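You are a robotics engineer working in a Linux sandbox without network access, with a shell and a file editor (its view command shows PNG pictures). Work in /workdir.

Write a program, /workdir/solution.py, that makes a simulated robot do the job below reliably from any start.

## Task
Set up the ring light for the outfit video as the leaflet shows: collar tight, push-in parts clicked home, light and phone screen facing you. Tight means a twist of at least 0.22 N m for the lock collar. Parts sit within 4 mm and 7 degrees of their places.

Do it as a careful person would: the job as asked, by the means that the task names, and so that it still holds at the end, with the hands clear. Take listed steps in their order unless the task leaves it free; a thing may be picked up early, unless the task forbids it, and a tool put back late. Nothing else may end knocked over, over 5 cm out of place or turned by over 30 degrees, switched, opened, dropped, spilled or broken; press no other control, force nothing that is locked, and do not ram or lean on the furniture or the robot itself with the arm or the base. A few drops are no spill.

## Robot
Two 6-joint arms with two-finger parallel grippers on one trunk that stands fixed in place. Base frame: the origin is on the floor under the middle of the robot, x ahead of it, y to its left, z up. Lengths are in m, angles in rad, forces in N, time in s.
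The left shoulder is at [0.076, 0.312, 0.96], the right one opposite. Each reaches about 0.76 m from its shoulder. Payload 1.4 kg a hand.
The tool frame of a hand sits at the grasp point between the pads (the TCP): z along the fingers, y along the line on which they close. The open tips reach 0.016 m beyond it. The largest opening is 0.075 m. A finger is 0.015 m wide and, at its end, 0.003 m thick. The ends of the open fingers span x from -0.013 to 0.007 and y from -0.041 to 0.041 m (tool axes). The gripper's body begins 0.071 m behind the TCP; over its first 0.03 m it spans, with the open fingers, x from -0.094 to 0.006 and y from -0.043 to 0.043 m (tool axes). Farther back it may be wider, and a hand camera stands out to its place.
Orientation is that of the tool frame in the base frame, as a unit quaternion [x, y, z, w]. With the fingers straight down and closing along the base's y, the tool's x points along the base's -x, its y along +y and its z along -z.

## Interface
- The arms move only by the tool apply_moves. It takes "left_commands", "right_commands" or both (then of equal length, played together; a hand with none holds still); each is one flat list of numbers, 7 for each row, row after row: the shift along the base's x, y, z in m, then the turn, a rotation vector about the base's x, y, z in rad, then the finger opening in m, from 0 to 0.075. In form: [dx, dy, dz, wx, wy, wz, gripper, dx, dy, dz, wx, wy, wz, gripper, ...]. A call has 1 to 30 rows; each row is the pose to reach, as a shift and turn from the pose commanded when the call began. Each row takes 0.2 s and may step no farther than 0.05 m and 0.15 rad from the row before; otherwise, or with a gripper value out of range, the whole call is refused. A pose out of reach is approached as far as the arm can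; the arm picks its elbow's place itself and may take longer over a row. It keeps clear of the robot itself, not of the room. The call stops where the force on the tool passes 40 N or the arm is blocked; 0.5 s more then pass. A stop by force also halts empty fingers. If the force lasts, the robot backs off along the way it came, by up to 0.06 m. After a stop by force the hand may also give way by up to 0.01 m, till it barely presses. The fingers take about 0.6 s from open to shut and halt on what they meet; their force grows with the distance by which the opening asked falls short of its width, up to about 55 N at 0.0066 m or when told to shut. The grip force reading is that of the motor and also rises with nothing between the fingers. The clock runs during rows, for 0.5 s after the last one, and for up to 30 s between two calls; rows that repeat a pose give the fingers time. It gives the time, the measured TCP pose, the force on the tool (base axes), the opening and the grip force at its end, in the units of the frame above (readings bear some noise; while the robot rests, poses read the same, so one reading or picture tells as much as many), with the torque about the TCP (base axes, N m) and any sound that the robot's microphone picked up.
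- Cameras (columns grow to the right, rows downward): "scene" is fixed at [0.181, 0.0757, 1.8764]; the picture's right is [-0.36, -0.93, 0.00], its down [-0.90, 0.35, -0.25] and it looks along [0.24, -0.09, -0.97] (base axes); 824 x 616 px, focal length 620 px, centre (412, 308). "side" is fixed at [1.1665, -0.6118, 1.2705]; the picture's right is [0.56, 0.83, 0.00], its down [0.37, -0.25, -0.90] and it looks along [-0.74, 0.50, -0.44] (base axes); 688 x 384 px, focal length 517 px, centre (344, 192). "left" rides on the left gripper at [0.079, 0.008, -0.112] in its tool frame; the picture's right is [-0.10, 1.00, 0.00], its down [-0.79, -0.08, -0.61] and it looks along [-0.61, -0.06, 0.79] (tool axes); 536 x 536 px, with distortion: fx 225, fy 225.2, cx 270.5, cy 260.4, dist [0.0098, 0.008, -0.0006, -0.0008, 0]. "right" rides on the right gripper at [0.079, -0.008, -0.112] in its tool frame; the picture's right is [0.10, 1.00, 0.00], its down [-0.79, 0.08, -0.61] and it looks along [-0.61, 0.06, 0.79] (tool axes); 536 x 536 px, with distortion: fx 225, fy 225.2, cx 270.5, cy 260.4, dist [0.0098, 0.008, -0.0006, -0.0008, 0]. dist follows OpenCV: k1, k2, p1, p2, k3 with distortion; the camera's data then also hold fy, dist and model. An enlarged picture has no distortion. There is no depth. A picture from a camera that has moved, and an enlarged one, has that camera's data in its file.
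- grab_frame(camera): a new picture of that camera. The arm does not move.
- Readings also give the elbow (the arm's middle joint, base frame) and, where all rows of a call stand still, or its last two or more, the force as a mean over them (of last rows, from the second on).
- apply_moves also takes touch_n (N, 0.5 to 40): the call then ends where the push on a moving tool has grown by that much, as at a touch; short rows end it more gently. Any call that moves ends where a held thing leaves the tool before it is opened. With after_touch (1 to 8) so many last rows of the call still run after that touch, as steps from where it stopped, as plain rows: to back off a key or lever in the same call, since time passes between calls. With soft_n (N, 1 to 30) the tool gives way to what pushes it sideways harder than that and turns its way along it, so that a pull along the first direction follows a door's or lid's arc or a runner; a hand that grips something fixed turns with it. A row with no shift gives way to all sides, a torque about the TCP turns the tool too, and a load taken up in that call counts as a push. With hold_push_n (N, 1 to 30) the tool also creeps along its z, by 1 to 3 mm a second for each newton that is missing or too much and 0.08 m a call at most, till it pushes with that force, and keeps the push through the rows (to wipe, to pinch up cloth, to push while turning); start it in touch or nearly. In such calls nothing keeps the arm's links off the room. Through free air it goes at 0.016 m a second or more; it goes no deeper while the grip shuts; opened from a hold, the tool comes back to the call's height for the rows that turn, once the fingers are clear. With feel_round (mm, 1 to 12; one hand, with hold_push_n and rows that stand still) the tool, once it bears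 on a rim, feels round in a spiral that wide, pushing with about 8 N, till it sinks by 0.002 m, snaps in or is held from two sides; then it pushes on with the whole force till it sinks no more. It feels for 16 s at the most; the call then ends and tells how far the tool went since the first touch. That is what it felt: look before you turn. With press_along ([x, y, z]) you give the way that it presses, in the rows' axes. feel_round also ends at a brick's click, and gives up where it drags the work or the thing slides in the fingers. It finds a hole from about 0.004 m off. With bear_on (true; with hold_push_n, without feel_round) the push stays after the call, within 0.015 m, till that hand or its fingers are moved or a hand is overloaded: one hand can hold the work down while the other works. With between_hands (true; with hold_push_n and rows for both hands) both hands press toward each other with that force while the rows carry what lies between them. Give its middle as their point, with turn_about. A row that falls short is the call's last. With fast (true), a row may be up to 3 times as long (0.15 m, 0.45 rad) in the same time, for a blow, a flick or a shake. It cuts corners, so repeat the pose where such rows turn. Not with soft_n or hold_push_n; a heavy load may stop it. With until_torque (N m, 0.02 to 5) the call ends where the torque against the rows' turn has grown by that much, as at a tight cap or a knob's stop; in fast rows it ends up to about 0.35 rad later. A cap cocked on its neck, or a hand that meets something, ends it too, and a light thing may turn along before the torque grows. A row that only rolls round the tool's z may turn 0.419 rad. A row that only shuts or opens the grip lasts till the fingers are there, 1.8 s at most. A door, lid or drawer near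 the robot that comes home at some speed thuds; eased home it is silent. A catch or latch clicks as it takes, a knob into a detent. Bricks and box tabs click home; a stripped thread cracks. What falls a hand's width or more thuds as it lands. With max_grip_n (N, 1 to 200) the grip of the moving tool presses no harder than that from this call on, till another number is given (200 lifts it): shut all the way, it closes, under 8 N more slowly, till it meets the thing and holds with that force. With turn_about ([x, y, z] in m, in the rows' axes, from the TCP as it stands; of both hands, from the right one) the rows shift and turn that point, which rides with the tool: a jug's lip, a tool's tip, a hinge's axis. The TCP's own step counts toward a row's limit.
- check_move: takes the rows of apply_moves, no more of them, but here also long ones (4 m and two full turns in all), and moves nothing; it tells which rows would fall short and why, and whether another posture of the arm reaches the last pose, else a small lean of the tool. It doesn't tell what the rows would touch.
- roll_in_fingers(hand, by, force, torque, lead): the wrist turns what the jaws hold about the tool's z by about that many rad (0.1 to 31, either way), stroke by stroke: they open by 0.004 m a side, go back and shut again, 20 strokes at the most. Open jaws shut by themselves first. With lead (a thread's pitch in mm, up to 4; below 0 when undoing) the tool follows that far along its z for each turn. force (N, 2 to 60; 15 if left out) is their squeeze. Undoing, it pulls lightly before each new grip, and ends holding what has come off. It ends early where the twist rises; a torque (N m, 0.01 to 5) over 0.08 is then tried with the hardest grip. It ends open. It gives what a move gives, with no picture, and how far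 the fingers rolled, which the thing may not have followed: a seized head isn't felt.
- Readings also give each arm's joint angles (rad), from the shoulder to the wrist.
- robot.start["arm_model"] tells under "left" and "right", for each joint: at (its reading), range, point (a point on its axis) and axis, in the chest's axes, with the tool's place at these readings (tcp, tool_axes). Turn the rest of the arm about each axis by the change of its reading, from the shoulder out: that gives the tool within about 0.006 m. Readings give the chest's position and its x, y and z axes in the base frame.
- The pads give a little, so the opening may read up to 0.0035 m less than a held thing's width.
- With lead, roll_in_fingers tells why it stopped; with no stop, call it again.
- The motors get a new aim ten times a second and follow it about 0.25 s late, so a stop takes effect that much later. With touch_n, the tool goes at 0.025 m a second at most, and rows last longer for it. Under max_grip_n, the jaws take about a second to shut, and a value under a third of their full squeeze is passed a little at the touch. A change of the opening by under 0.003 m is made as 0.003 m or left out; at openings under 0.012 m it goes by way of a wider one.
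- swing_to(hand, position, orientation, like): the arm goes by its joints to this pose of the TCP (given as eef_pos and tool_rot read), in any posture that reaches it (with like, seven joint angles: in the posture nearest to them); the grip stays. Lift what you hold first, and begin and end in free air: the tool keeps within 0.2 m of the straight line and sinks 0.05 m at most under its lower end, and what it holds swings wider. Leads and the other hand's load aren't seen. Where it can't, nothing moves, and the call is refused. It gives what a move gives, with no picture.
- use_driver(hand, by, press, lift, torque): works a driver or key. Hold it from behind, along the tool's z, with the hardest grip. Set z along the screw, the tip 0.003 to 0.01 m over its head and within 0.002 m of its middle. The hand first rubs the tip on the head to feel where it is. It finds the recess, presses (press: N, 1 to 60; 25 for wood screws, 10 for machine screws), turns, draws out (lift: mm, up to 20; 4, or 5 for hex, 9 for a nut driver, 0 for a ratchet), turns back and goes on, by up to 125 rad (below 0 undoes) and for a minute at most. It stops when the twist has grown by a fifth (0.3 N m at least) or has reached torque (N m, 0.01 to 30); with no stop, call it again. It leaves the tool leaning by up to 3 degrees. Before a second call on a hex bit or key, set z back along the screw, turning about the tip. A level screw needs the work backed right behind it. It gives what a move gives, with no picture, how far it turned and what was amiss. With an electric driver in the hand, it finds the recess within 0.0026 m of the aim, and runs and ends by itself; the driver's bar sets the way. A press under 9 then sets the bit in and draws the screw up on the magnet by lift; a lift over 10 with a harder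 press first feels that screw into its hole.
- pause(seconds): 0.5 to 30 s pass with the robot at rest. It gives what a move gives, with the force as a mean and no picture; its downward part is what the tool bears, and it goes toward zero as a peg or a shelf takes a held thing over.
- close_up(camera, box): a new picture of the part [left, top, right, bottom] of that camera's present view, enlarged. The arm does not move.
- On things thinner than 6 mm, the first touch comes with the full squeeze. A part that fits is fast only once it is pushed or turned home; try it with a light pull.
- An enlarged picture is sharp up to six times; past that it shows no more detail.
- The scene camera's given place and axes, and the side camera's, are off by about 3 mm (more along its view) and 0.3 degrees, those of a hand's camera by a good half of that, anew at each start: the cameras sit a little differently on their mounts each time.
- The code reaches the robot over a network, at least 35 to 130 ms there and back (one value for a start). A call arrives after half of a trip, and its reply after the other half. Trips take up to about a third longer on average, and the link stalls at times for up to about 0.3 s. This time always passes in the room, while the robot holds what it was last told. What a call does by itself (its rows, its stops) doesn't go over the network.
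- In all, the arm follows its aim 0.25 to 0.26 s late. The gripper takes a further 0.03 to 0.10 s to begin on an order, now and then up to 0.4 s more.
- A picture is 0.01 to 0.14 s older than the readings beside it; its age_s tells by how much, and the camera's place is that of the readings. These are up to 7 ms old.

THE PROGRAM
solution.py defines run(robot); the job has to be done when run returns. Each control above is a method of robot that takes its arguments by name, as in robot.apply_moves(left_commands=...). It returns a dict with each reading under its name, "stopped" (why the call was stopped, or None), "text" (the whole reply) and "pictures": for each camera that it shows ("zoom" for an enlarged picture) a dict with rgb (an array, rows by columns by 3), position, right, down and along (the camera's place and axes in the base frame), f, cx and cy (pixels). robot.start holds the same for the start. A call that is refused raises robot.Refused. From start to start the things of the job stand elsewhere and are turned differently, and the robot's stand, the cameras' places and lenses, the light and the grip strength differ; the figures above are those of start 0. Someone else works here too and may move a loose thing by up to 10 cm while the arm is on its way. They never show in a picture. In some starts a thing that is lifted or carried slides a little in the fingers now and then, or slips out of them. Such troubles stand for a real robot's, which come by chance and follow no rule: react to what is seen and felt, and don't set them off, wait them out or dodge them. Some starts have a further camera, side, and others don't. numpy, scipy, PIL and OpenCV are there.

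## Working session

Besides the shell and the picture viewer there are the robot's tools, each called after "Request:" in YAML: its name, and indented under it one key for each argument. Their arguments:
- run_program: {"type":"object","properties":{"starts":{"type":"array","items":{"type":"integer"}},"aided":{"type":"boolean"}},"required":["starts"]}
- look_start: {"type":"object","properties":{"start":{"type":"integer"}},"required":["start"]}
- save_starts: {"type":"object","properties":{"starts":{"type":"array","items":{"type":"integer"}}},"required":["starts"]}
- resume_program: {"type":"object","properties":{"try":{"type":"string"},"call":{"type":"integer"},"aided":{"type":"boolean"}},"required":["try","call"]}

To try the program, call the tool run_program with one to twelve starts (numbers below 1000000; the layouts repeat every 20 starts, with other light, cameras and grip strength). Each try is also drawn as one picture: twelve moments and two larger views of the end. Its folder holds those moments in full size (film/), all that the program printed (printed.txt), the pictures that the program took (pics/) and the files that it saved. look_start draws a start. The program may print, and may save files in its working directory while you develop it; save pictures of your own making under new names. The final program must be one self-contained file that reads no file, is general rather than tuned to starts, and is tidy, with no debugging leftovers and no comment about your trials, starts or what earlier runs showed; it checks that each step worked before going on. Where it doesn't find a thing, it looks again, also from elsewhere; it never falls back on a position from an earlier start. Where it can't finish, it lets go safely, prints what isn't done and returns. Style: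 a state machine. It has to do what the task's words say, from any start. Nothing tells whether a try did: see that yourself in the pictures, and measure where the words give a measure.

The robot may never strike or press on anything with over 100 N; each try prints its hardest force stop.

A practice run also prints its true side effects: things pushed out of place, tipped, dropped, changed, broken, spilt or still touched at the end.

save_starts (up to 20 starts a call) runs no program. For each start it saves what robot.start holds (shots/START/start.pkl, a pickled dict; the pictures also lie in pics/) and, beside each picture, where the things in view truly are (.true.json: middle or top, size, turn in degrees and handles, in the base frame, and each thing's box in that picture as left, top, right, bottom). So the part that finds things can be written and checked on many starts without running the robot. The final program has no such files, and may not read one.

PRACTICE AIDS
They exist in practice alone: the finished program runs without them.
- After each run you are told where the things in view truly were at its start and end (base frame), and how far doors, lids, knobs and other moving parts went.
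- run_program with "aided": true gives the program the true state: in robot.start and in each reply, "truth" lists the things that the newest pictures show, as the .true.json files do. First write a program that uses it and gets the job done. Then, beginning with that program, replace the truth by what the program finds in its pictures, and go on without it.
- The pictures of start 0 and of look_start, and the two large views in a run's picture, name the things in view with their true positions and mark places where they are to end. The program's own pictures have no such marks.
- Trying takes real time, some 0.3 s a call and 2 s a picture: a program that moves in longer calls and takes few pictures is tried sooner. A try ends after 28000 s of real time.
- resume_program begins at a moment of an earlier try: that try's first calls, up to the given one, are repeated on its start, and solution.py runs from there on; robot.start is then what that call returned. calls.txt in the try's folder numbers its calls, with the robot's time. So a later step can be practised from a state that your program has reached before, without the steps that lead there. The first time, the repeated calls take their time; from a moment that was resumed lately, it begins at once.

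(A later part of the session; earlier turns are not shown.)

```bash
cd /workdir; wc -l src/*; ls dev runs
```

```text
  166 src/a_math.py
  332 src/b_shapes.py
  320 src/c_world.py
  200 src/d_arm.py
  210 src/e_scene.py
  162 src/f_plan.py
   31 src/g_find.py
  203 src/h_work.py
  159 src/i_slide.py
   88 src/j_screw.py
  100 src/k_job.py
 1971 total
dev:
__pycache__
aid.py
armdata.pkl
build.py
ed.py
fitmodel.py
geo.py
kin.py
l.sh
m.py
models0.py
mont.py
off.py
over.py
probe.py
settle.npz
sol.py
stop.txt
t1.py
t2.py
t3.py
t4.py
t5.py
t6.py
t7.py
t8.py
t9.py
x1.py
x2.py
x3.py
x4.py
x5.py
x6.py
x7.py

runs:
002_start0
003_start1
004_start0
005_start0
005_start1
005_start13
005_start18
006_start0
006_start15
006_start6
007_start0
008_start0
009_start0
010_start0
011_start0
011_start1
012_start0
012_start1
013_start0
014_start0
015_start0
016_start0
017_start0
018_start0
019_start0
020_start0
021_start0
```

```bash
cd /workdir; cat src/a_math.py src/b_shapes.py
```

```text
"""Assemble the ring light stand as its leaflet shows.

Every part has a small solid model. Its edges are fitted to the camera pictures, and one Kalman filter turns the fits
into the places of the parts and the errors of the arms and cameras. A planner picks grips (setting a part down and
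taking it anew where one grip will not do), the soft joints are driven with their friction and stiffness allowed for,
and a state machine goes through the leaflet, checking each step before the next.
"""
import itertools
from dataclasses import dataclass
from functools import cached_property

import cv2
import numpy as np
from scipy.spatial import ConvexHull
from scipy.spatial.transform import Rotation

cv2.setNumThreads(1)

PI = np.pi
MM = 1e-3
UP = np.array([0., 0., 1.])
ORIGIN = np.zeros(3)


class Setback(Exception):
    """A step did not work out; the state machine looks again and retries."""


# ---------------------------------------------------------------------------------------------------------------------
# Poses (4 x 4 matrices, or stacks of them) and twists (shift, then rotation vector)

def norm(v):
    return np.linalg.norm(v, axis=-1)


def unit(v):
    return v / (norm(v)[..., None] + 1e-12)


def cross(a, b):
    return np.stack([a[..., i] * b[..., j] - a[..., j] * b[..., i] for i, j in ((1, 2), (2, 0), (0, 1))], -1)


def skew(v):
    return np.array([[0, -v[2], v[1]], [v[2], 0, -v[0]], [-v[1], v[0], 0]])


def shift(v):
    T = np.zeros(np.shape(v)[:-1] + (4, 4)) + np.eye(4)
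    T[..., :3, 3] = v
    return T


def turn(axis, angle):
    T = np.zeros(np.shape(angle) + (4, 4)) + np.eye(4)
    i, j = (axis + 1) % 3, (axis + 2) % 3
    T[..., i, i] = T[..., j, j] = np.cos(angle)
    T[..., j, i] = np.sin(angle)
    T[..., i, j] = -T[..., j, i]
    return T


def inv(T):
    back = np.zeros_like(T) + np.eye(4)
    back[..., :3, :3] = np.swapaxes(T[..., :3, :3], -1, -2)
    back[..., :3, 3] = -np.einsum('...ij,...j->...i', back[..., :3, :3], T[..., :3, 3])
    return back


def apply(T, points):
    return points @ np.swapaxes(T[..., :3, :3], -1, -2) + (T[:3, 3] if T.ndim == 2 else T[..., None, :3, 3])


def twist(x, about=ORIGIN):
    T = np.eye(4)
    T[:3, :3] = cv2.Rodrigues(np.array(x[3:], float))[0]
    T[:3, 3] = about + x[:3] - T[:3, :3] @ about
    return T


def untwist(T, about=ORIGIN):
    return np.r_[apply(T, about) - about, Rotation.from_matrix(T[:3, :3]).as_rotvec()]


def difference(goal, T):
    """The twist about T's origin that takes T to goal."""
    return untwist(goal @ inv(T), T[:3, 3])


def adjoint(T):
    A = np.zeros((6, 6))
    A[:3, :3] = A[3:, 3:] = T[:3, :3]
    A[:3, 3:] = skew(T[:3, 3]) @ T[:3, :3]
    return A


def raised(T, height):
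    return shift(np.multiply.outer(height, UP)) @ T


def upright(up):
    """A rotation that turns this direction of a part upward."""
    up = np.array(up, float)
    side = unit(cross(up, UP)) if abs(up[2]) < .999 else np.array([1., 0, 0])
    return twist(np.r_[ORIGIN, side * np.arccos(np.clip(up[2], -1, 1))])


def heading(T):
    return np.arctan2(T[..., 1, 0], T[..., 0, 0])


# ---------------------------------------------------------------------------------------------------------------------
# Arm kinematics

JOINT_AXES = (2, 1, 1, 1, 0, 2)
JOINT_PLACES = shift(np.array([[0, 0, 0], [20, 0, 0], [0, 0, 264], [-60, 0, 245], [0, 0, 74], [0, 0, 35.3]]) * MM)
TOOL_PLACE = shift([.044, 0, .131])
LOWEST = np.array([-2.58, -1.535, .035, -1.535, -1.535, -2.059])
HIGHEST = np.array([2.58, 2.059, 3.054, 1.535, 1.535, 2.059])
COMPLIANCE = np.array([.0125, .014, .0132, .105, .105, .1])
DEAD_BAND = np.array([3., 15., 6.5, 6., 7., 5.]) * MM
STICK_SLIP = np.array([1.7, 3.5, 4., 3.5, 2., 2.]) * MM


def link_poses(shoulder, q):
    """Poses of the six links and of the tool."""
    poses = [shoulder]
    for k, axis in enumerate(JOINT_AXES):
        poses.append(poses[-1] @ JOINT_PLACES[k] @ turn(axis, q[..., k]))
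    return poses[1:] + [poses[-1] @ TOOL_PLACE]


def joint_twists(shoulder, q):
    """Columns: the tool's twist about the origin for each joint."""
    links = link_poses(shoulder, q)
    axes = np.stack([T[..., :3, axis] for T, axis in zip(links, JOINT_AXES)], -2)
    places = np.stack([T[..., :3, 3] for T in links[:6]], -2)
    return np.swapaxes(np.concatenate([cross(places, axes), axes], -1), -1, -2)


def joint_angles(shoulder, T):
    """Joint angles that give the tool these poses; past its reach the elbow's angle comes out under its limit."""
    x, z, wrist = (v @ shoulder[:3, :3] for v in (T[..., :3, 0], T[..., :3, 2], T[..., :3, 3] - shoulder[:3, 3]))
    wrist = wrist - .044 * x - .1663 * z
    q1 = np.arctan2(wrist[..., 1], wrist[..., 0])
    c, s = np.cos(q1), np.sin(q1)
    (x_out, x_side), (z_out, z_side) = ((c * v[..., 0] + s * v[..., 1], c * v[..., 1] - s * v[..., 0]) for v in (x, z))
    q5 = -np.arcsin(np.clip(z_side, -1, 1))
    pitch = (np.arctan2(z_out, z[..., 2]) + 1) % (2 * PI) - 1
    c, s = np.cos(pitch), np.sin(pitch)
    q6 = np.arctan2(np.cos(q5) * x_side + np.sin(q5) * (s * x_out + c * x[..., 2]), c * x_out - s * x[..., 2])
    out, up = np.hypot(wrist[..., 0], wrist[..., 1]) - .02 - .074 * s, wrist[..., 2] - .074 * c
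    upper, fore = .264, np.hypot(.06, .245)
    cosine = (out ** 2 + up ** 2 - upper ** 2 - fore ** 2) / (2 * upper * fore)
    bend = np.where(cosine < 1, np.arccos(np.clip(cosine, -1, 1)), -1.)
    q2 = np.arctan2(out, up) - np.arctan2(fore * np.sin(bend), upper + fore * np.cos(bend))
    q3 = bend + np.arctan2(.06, .245)
    return np.stack([q1, q2, q3, pitch - q2 - q3, q5, q6], -1)


def strain(q):
    """Cost of a posture: it grows toward the joints' limits and the stretched elbow, and is endless at them."""
    room = np.minimum(q - LOWEST, HIGHEST - q)
    cost = ((np.maximum(.3 - room, 0) / .2) ** 2).sum(-1) + (np.maximum(1. - q[..., 2], 0) / .25) ** 2
    cost += .1 * q[..., 5] ** 2 + .3 * q[..., 4] ** 4
    return np.where((room.min(-1) > .04) & (q[..., 2] > .42), cost, np.inf)
# ---------------------------------------------------------------------------------------------------------------------
# Solid models (sizes in mm where they are given, in m once built)

class Loft:
    """A round or rounded rectangular section drawn along z; the profile lists (height, inset or None for the axis)."""

    def __init__(self, colour, section, profile, at=(0, 0, 0), tipped=False, crease=52):
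        circular = np.isscalar(section)
        half_x, half_y, radius = (section,) * 3 if circular else section
        if circular:
            steps = 12 if radius > 40 else 7 if radius > 6 else 4
        else:
            steps = 4 if radius > 2.6 else 2 if radius > .9 else 1
        share = np.arange(steps + (not circular)) / steps
        quarter = np.repeat(np.arange(4), len(share))
        angle = (quarter + np.tile(share, 4)) * PI / 2
        signs = np.array([[1, 1], [-1, 1], [-1, -1], [1, -1]])[quarter]
        rings = np.zeros((len(profile), len(angle), 3))
        for ring, (height, inset) in zip(rings, profile):
            ring[:, 2] = height
            if inset is not None:
                corner = max(radius - inset, .15)
                ring[:, :2] = signs * (np.array([half_x, half_y]) - inset - corner)
                ring[:, :2] += corner * np.c_[np.cos(angle), np.sin(angle)]
        self.colour = colour
        self.frame = shift(np.array(at) * MM) @ turn(0, PI / 2 * tipped)
        self.local = rings.reshape(-1, 3) * MM
        self.vertices = V = apply(self.frame, self.local)
        n, m = len(angle), len(profile)
        i, j = np.divmod(np.arange((m - 1) * n), n)
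        after = (j + 1) % n
        self.faces = F = np.c_[i * n + j, i * n + after, (i + 1) * n + after, (i + 1) * n + j]
        self.normals = unit(cross(V[F[:, 2]] - V[F[:, 0]], V[F[:, 3]] - V[F[:, 1]]) * 1e6)
        below = np.where(i > 0, i - 1, m - 2 if profile[0] == profile[-1] else 0) * n + j
        edges = np.r_[F[:, [0, 1]], F[:, [1, 2]]]
        real = norm(V[edges[:, 0]] - V[edges[:, 1]]) > 1e-6
        self.edges = edges[real]
        self.sides = np.r_[np.c_[i * n + j, below], np.c_[i * n + j, i * n + after]][real]
        bend = self.normals[self.sides].prod(1).sum(1)
        self.sharp = (bend < np.cos(np.radians(crease))) & ((np.arange(len(edges)) < len(F))[real] | (radius < 2.6))

    def prism(self):
        """Corners of the eight-sided prism round it."""
        (x, y, high), low = self.local.max(0), self.local[:, 2].min()
        cut = max(x + y - self.local[:, :2].sum(1).max(), 1e-4)
        outline = [(a * u, b * v) for a in (-1, 1) for b in (-1, 1) for u, v in ((x - cut, y), (x, y - cut))]
        return apply(self.frame, np.array([(u, v, z) for u, v in outline for z in (low, high)]))


def surface_points(quads, spacing):
    """Points spread over four-cornered faces, one to a cell of the given size."""
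    points = []
    for a, b, c, d in quads:
        u, v = (np.linspace(0, 1, 2 + int(max(norm(e), norm(f)) / spacing)) for e, f in ((b - a, c - d), (d - a, c - b)))
        u, v = u[:, None, None], v[None, :, None]
        points.append(((1 - v) * (a + u * (b - a)) + v * (d + u * (c - d))).reshape(-1, 3))
    points = np.concatenate(points)
    points = points[np.argsort(-norm(points - points.mean(0)))]
    return points[np.unique(np.round(points / spacing * 1.3), axis=0, return_index=True)[1]]


class Hulls:
    """Convex pieces fixed to one frame, for clearance and for what they hide."""

    def __init__(self, *pieces):
        self.pieces = pieces
        self.corners = np.concatenate(pieces)
        self.low, self.high = self.corners.min(0), self.corners.max(0)
        planes = [np.unique(ConvexHull(piece).equations.round(5) + 0., axis=0) for piece in pieces]
        most = max(map(len, planes))
        self.planes = np.stack([p[np.arange(most) % len(p)] for p in planes], 1).astype('f4')

    def heights(self, points):
        flat = self.planes.reshape(-1, 4)
        return (flat[:, :3] @ points.T.astype('f4') + flat[:, 3:]).reshape(*self.planes.shape[:2], -1)

    def gap(self, T, points, enough):
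        """Least distance to the points (below zero inside), up to enough."""
        middle = apply(T, (self.low + self.high) / 2)
        half = abs(T[:3, :3]) @ (self.high - self.low) / 2 + enough
        for axis in (1, 2, 0):
            points = points[abs(points[:, axis] - middle[axis]) < half[axis]]
        return self.heights(apply(inv(T), points)).max(0).min(initial=enough)

    def hides(self, T, eye, points):
        heights = self.heights(apply(inv(T), np.r_[[eye], points]))
        start, fall = heights[..., :1], heights[..., :1] - heights[..., 1:]
        meets = start / np.where(fall == 0, 1e-9, fall)
        enters = np.where(fall >= 0, meets, 0).max(0).clip(0)
        leaves = np.where(fall < 0, meets, 1).min(0).clip(None, .997)
        return (enters < leaves).any(0)

    @cached_property
    def cloud(self):
        triangles = np.concatenate([piece[ConvexHull(piece).simplices] for piece in self.pieces])
        return surface_points(triangles[:, [0, 1, 2, 2]], .016)


class Shape:
    """Lofts joined into one body."""

    def __init__(self, *lofts):
        self.lofts = lofts
        self.first_vertex = np.cumsum([0] + [len(loft.vertices) for loft in lofts])
        self.first_face = np.cumsum([0] + [len(loft.faces) for loft in lofts])
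        self.vertices = np.concatenate([loft.vertices for loft in lofts])
        self.normals = np.concatenate([loft.normals for loft in lofts])
        self.sharp = np.concatenate([loft.sharp for loft in lofts])
        self.faces = np.concatenate([loft.faces + n for loft, n in zip(lofts, self.first_vertex)])
        self.edges = np.concatenate([loft.edges + n for loft, n in zip(lofts, self.first_vertex)])
        self.sides = np.concatenate([loft.sides + n for loft, n in zip(lofts, self.first_face)])
        self.offsets = (self.normals * self.vertices[self.faces[:, 0]]).sum(1)
        self.low, self.high = self.vertices.min(0), self.vertices.max(0)
        self.middle = (self.low + self.high) / 2
        self.radius = norm(self.vertices - self.middle).max()

    @cached_property
    def hulls(self):
        return Hulls(*[loft.prism() for loft in self.lofts if np.ptp(loft.local[:, 2]) > MM])

    @cached_property
    def cloud(self):
        return surface_points(self.vertices[self.faces], .005 if self.radius < .1 else .007)

    def cast(self, eye, points):
        """For the rays from eye to the points: the share of the way to the first hit (or inf), and the loft hit."""
        rays = points - eye
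        first, hit = np.full(len(rays), np.inf), np.full(len(rays), -1)
        depth = self.offsets - self.normals @ eye
        ways, corners = unit(rays), self.vertices - eye
        for k in range(len(self.lofts)):
            toward = unit(corners[self.first_vertex[k]:self.first_vertex[k + 1]])
            axis = unit(toward.mean(0))
            cone = (toward @ axis).min()
            near = np.flatnonzero(ways @ axis >= (cone - 1e-7 if cone > 0 else -1))
            front = self.first_face[k] + np.flatnonzero(depth[self.first_face[k]:self.first_face[k + 1]] < 0)
            if len(near) and len(front):
                quads = corners[self.faces[front]]
                walls = cross(np.roll(quads, -1, 1), quads)
                ray, face = np.nonzero(np.logical_and.reduce([rays[near] @ walls[:, n].T >= -1e-14 for n in range(4)]))
                ray, face = near[ray], front[face]
                share = depth[face] / np.minimum((rays[ray] * self.normals[face]).sum(1), -1e-12)
                np.minimum.at(first, ray, share)
                hit[ray[share <= first[ray]]] = k
        return first, hit

    def hides(self, T, eye, points):
        back = inv(T)
        return self.cast(apply(back, eye), apply(back, points))[0] < 1 - 2 * MM / norm(points - eye)


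def solid(low, high, foot=None, head=None):
    """Profile of a block, with a chamfer (inset, height) at its foot or head."""
    lower = [(low, foot[0]), (low + foot[1], 0)] if foot else [(low, 0)]
    upper = [(high - head[1], 0), (high, head[0])] if head else [(high, 0)]
    return [(low, None), *lower, *upper, (high, None)]


def tube(low, high, wall, lead=0):
    """Profile of a wall, with a lead-in at its upper inner edge."""
    rim = [(high, wall - lead), (high - 2, wall)] if lead else [(high, wall)]
    return [(low, 0), (high, 0), *rim, (low, wall), (low, 0)]


def box(x, y, z):
    return np.array(list(itertools.product(x, y, z))) * MM


def rod(axis, ends, centre, radius):
    """Corners of an eight-sided rod along a coordinate axis."""
    angles = (np.arange(8) + .5) * PI / 4
    ring = np.array(centre) + radius * 1.05 * np.c_[np.cos(angles), np.sin(angles)]
    return np.concatenate([np.insert(ring, axis, end, 1) for end in ends]) * MM


# ---------------------------------------------------------------------------------------------------------------------
# The robot's own body

BLADE = np.array([(x, y, z) for z, back, thick in ((16.5, -8, 3.2), (-40, -62, 15)) for x in (6, back) for y in (0, thick)])
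FINGER = (BLADE * MM, box((-66, 6), (0, 22), (-67, -40)), box((-101, -66), (0, 22), (-67, -47)))
PALM = (box((-96, 7), (-46, 46), (-91, -67)), rod(2, (-195, -91), (-44, 0), 30), box((-95, -70), (-14, 14), (-115, -91)))
CAMERA_STALK = box((-15, 72), (-12, 12), (-125, -113))
CAMERA_CASE = np.array([(x, y, z) for x, z in ((68, -120), (86, -102), (104, -120), (86, -138)) for y in (-21, 21)]) * MM
LIMBS = {1: Hulls(box((-36, 36), (-38, 38), (30, 295))),
         2: Hulls(box((-92, -28), (-36, 36), (40, 275))),
         3: Hulls(rod(0, (-100, 0), (0, 74), 35), box((-85, 35), (-36, 36), (-30, 45)))}
STAND = Hulls(box((100, 130), (-400, 400), (-110, -66)))
_hands = {}


def hand_hulls(opening, camera=True):
    """The gripper in the tool frame."""
    key = round(opening / MM), camera
    if key not in _hands:
        fingers = [(piece + [0, key[0] * MM / 2, 0]) * [1, side, 1] for piece in FINGER for side in (-1, 1)]
        _hands[key] = Hulls(*fingers, *PALM, *([CAMERA_STALK, CAMERA_CASE] if camera else []))
    return _hands[key]


# ---------------------------------------------------------------------------------------------------------------------
# The parts. Each has its origin under its middle and its front toward -y, as it stands in the finished stand.

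OPEN = .075
X, Y, Z = (1, 0, 0), (0, 1, 0), (0, 0, 1)
FINGERTIP = np.array([-.001, 0, .015])


@dataclass
class Hold:
    """Grips on one spot of a part, at any pitch, that close along a direction (None: along any radius)."""
    closing: tuple
    spot: tuple
    width: float
    cost: float = 0.
    pad: float = -1.


@dataclass(eq=False)
class Kind:
    shape: Shape
    turns: int = 1
    holds: tuple = ()
    rests: tuple = ((0, 0, 1),)
    mass: float = .03
    squeeze: float = 200.
    squash: float = 0.
    loose: bool = True

    @cached_property
    def symmetries(self):
        return turn(2, np.arange(self.turns) * 2 * PI / self.turns)

    @property
    def round(self):
        return self.turns > 4

    @cached_property
    def grips(self):
        """Tool poses in the part's frame that the part itself leaves free, with their widths and costs."""
        found = []
        pitches = turn(1, np.radians(np.arange(0, 360, 10)))
        for hold in self.holds:
            width = hold.width * MM
            hand = hand_hulls(min(width + .014, OPEN))
            needed = min(.004, (OPEN - width) / 2 - .001)
            ways = [hold.closing, np.negative(hold.closing)] if hold.closing else turn(2, np.arange(24) * PI / 12)[:, :3, 0]
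            for way, pitch, (depth, cost) in itertools.product(ways, pitches, GRIP_DEPTHS):
                T = shift(np.array(hold.spot) * MM) @ inv(upright(way)) @ turn(0, PI / 2) @ pitch
                T = T @ shift([-hold.pad * MM, 0, -depth])
                if hand.gap(T, self.shape.cloud, .005) > needed:
                    found.append((T, width, hold.cost + cost))
        return tuple(map(np.array, zip(*found)))


GRIP_DEPTHS = ((.001, 0.), (.006, .15), (.0105, .6))
SIDES = ((1, 0, 0), (-1, 0, 0), (0, 1, 0), (0, -1, 0))
FLAT = ((0, 0, 1), (0, 0, -1))
POST = (0, 45, 0)
BAYS = ((-92, -36, 0), (-24, -36, 0))
PIN = (42, -36, 0)
DOCK = (98, -36, 0)
SOCKET = 135.6

BASE = Kind(Shape(
    Loft('white', (130, 75, 12), solid(0, 15, head=(2.5, 3))),
    *[Loft('black', (23.6, 28.6, 3), tube(15, 25, 2.9, 1.8), bay) for bay in BAYS],
    *[Loft('gold', (2, 8, .2), solid(15, 15.3), np.add(bay, (x, 0, 0))) for bay in BAYS for x in (-8, 8)],
    Loft('steel', 2.8, solid(15, 27), PIN),
    Loft('black', (19.6, 10.6, 5), tube(15, 30.6, 2.9, 1.8), DOCK),
    Loft('copper', (13, 13, 2), [(15, None), (15, -4.3), (25, 0), (73.2, 0), (73.2, None)], POST),
    Loft('copper', (9.25, 9.25, .5), solid(73.2, 85, head=(1.8, 3)), POST),
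    Loft('steel', 7.5, solid(85, 109), POST),
    Loft('steel', (4.6, 4.6, .5), solid(109, 129, head=(1.5, 3)), POST)),
    holds=(Hold(X, (0, 45, 55), 29), Hold(Y, (0, 45, 55), 29)), mass=0.)
BATTERY = Kind(Shape(
    Loft('blue', (20, 25, 2), solid(0, 25.3, (1.5, 2), (1.5, 2.3))),
    Loft('white', (12, 17, .2), tube(25.3, 25.4, 1.27)),
    Loft('white', (7.3, 2.85, .2), solid(25.3, 25.4))),
    2, (Hold(X, (0, 0, 18), 40), Hold(Y, (0, 0, 18), 50), Hold(X, (0, 0, 12), 40, .5), Hold(Y, (0, 0, 12), 50, .5)),
    FLAT + SIDES)
REMOTE = Kind(Shape(
    Loft('yellow', (16, 7, 3.3), solid(0, 52, (1.7, 1.9), (2.1, 4.1))),
    Loft('black', 8, solid(7, 7.5), (0, 0, 34), tipped=True)),
    1, (Hold(X, (0, 0, 38), 32), Hold(X, (0, 0, 26), 32, .3), Hold(X, (0, 0, 12), 32, 1), Hold(Z, (0, 0, 26), 52, 1)),
    FLAT + SIDES)
KNOB = Kind(Shape(
    Loft('copper', 13, [(12, None), (12, 10), (0, 10), (0, 0), (14.9, 0), (19, .94), (19, None)])),
    24, (Hold(None, (0, 0, 10), 26), Hold(None, (0, 0, 15), 26, .8), Hold(Z, (0, 0, 9.5), 19, 1)), FLAT + SIDES[:1])
COLLAR = Kind(Shape(
    Loft('copper', 19, [(0, 10.7), (0, 1), (1, 0), (15, 0), (16, 1), (16, 10.7), (0, 10.7)], crease=40)),
    24, (Hold(None, (0, 0, 9), 38), Hold(None, (0, 0, 13), 38, .8), Hold(Z, (0, 0, 8), 16, 1)), FLAT + SIDES[:1])
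MICROPHONE = Kind(Shape(
    Loft('steel', 4, solid(0, 14.2, (1.4, 2))),
    Loft('grey', 11, solid(14.2, 46, (2, 2))),
    Loft('grey', 10, solid(46, 78, head=(3.1, 4.9)))),
    24, (Hold(None, (0, 0, 36), 22), Hold(None, (0, 0, 60), 20, .3)), SIDES[:1])
WINDSHIELD = Kind(Shape(
    Loft('red', 18, [(32, None), (32, 7), (3, 7), (0, 5.1), (0, 2.1), (3, 0), (30.3, 0), (38.2, 2), (44, 9.4), (44, None)])),
    24, (Hold(None, (0, 0, 22), 36),), FLAT[:1] + SIDES[:1], .005, 30., .006)
CROSSBAR = Kind(Shape(
    Loft('dark', (16, 16, 6), tube(0, 11.4, 6)),
    *[Loft('dark', (67.5, 13.46, 1), solid(0, 11.4), (x, 0, 0)) for x in (-83.5, 83.5)],
    Loft('copper', (11.27, 11.27, 4.5), tube(11.4, 26, 4.7, 1.8), (-SOCKET, 0, 0)),
    Loft('steel', 10.27, tube(11.4, 26, 6, 1.8), (SOCKET, 0, 0))),
    1, (Hold(Y, (0, 0, 6), 32), Hold(Y, (-30, 0, 6), 27, 2), Hold(Y, (30, 0, 6), 27, 2)), FLAT + SIDES[2:], .1)
CRADLE = Kind(Shape(
    Loft('white', (6, 6, .5), solid(0, 15.3, (1.2, 2))),
    Loft('white', (39.8, 8.6, 1), solid(15.3, 17.6)),
    Loft('white', (39.9, 8.7, 4), tube(17.6, 40.4, 3.6, 1.9)),
    Loft('white', (13.84, 1.67, 1), solid(40.4, 78), (0, 7.47, 0))),
    1, (Hold(Y, (0, 0, 30), 17.4), Hold(X, (0, 7.47, 58), 27.7, 1)), SIDES[2:], loose=False)
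RING = Kind(Shape(
    Loft('black', 80, [(-8.15, 25), (-8.15, 0), (5.23, 0), (5.23, 25), (-8.15, 25)], (0, 0, 103), tipped=True),
    Loft('white', 80, [(5.23, 25), (5.23, 0), (10.44, 2), (10.44, 23), (5.23, 25)], (0, 0, 103), tipped=True),
    Loft('black', (9, 9, 3), tube(0, 17, 3.7)),
    Loft('black', (11, 9, 1), solid(17, 26))),
    1, (Hold(Y, (0, -1, 170.5), 18.6),
        *[Hold((np.sin(a), 0, np.cos(a)), (67.5 * np.sin(a), 1, 103 + 67.5 * np.cos(a)), 25, 2 * abs(a), -5.)
          for a in np.radians([0, -20, 20, -40, 40, -65, 65, -90, 90])]), SIDES[2:], .1, loose=False)
PHONE = Kind(Shape(
    Loft('pink', (35, 4, 2.5), solid(0, 142, (1.5, 2), (1.5, 3))),
    Loft('black', (33.1, 67.1, .3), solid(4, 4.2), (0, 0, 71.1), tipped=True)),
    1, (Hold(Y, (0, 0, 122), 8), Hold(X, (0, 0, 115), 70, 7), Hold(X, (0, 0, 71), 70, 7)), SIDES[2:], .15, loose=False)

BOARD_HEIGHT = .009
BOARD = Kind(Shape(
    Loft('wood', (440, 165, .5), tube(-9, 1, 5)),
    Loft('wood', (42, 11, 4), tube(0, 12, 4), (-345, -20, 0)),
    Loft('wood', (11.5, 11.5, 4), tube(0, 12, 4), (-215, -20, 0)),
    *[Loft('wood', (6, 25, .5), solid(0, 6), (x, -120, 0)) for x in (-360, -180)],
    Loft('wood', 12, tube(0, 13, 6.5), (220, 76, 0)),
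    Loft('wood', (21.5, 12, 4), tube(0, 12, 4), (370, -22, 0))), loose=False)
```

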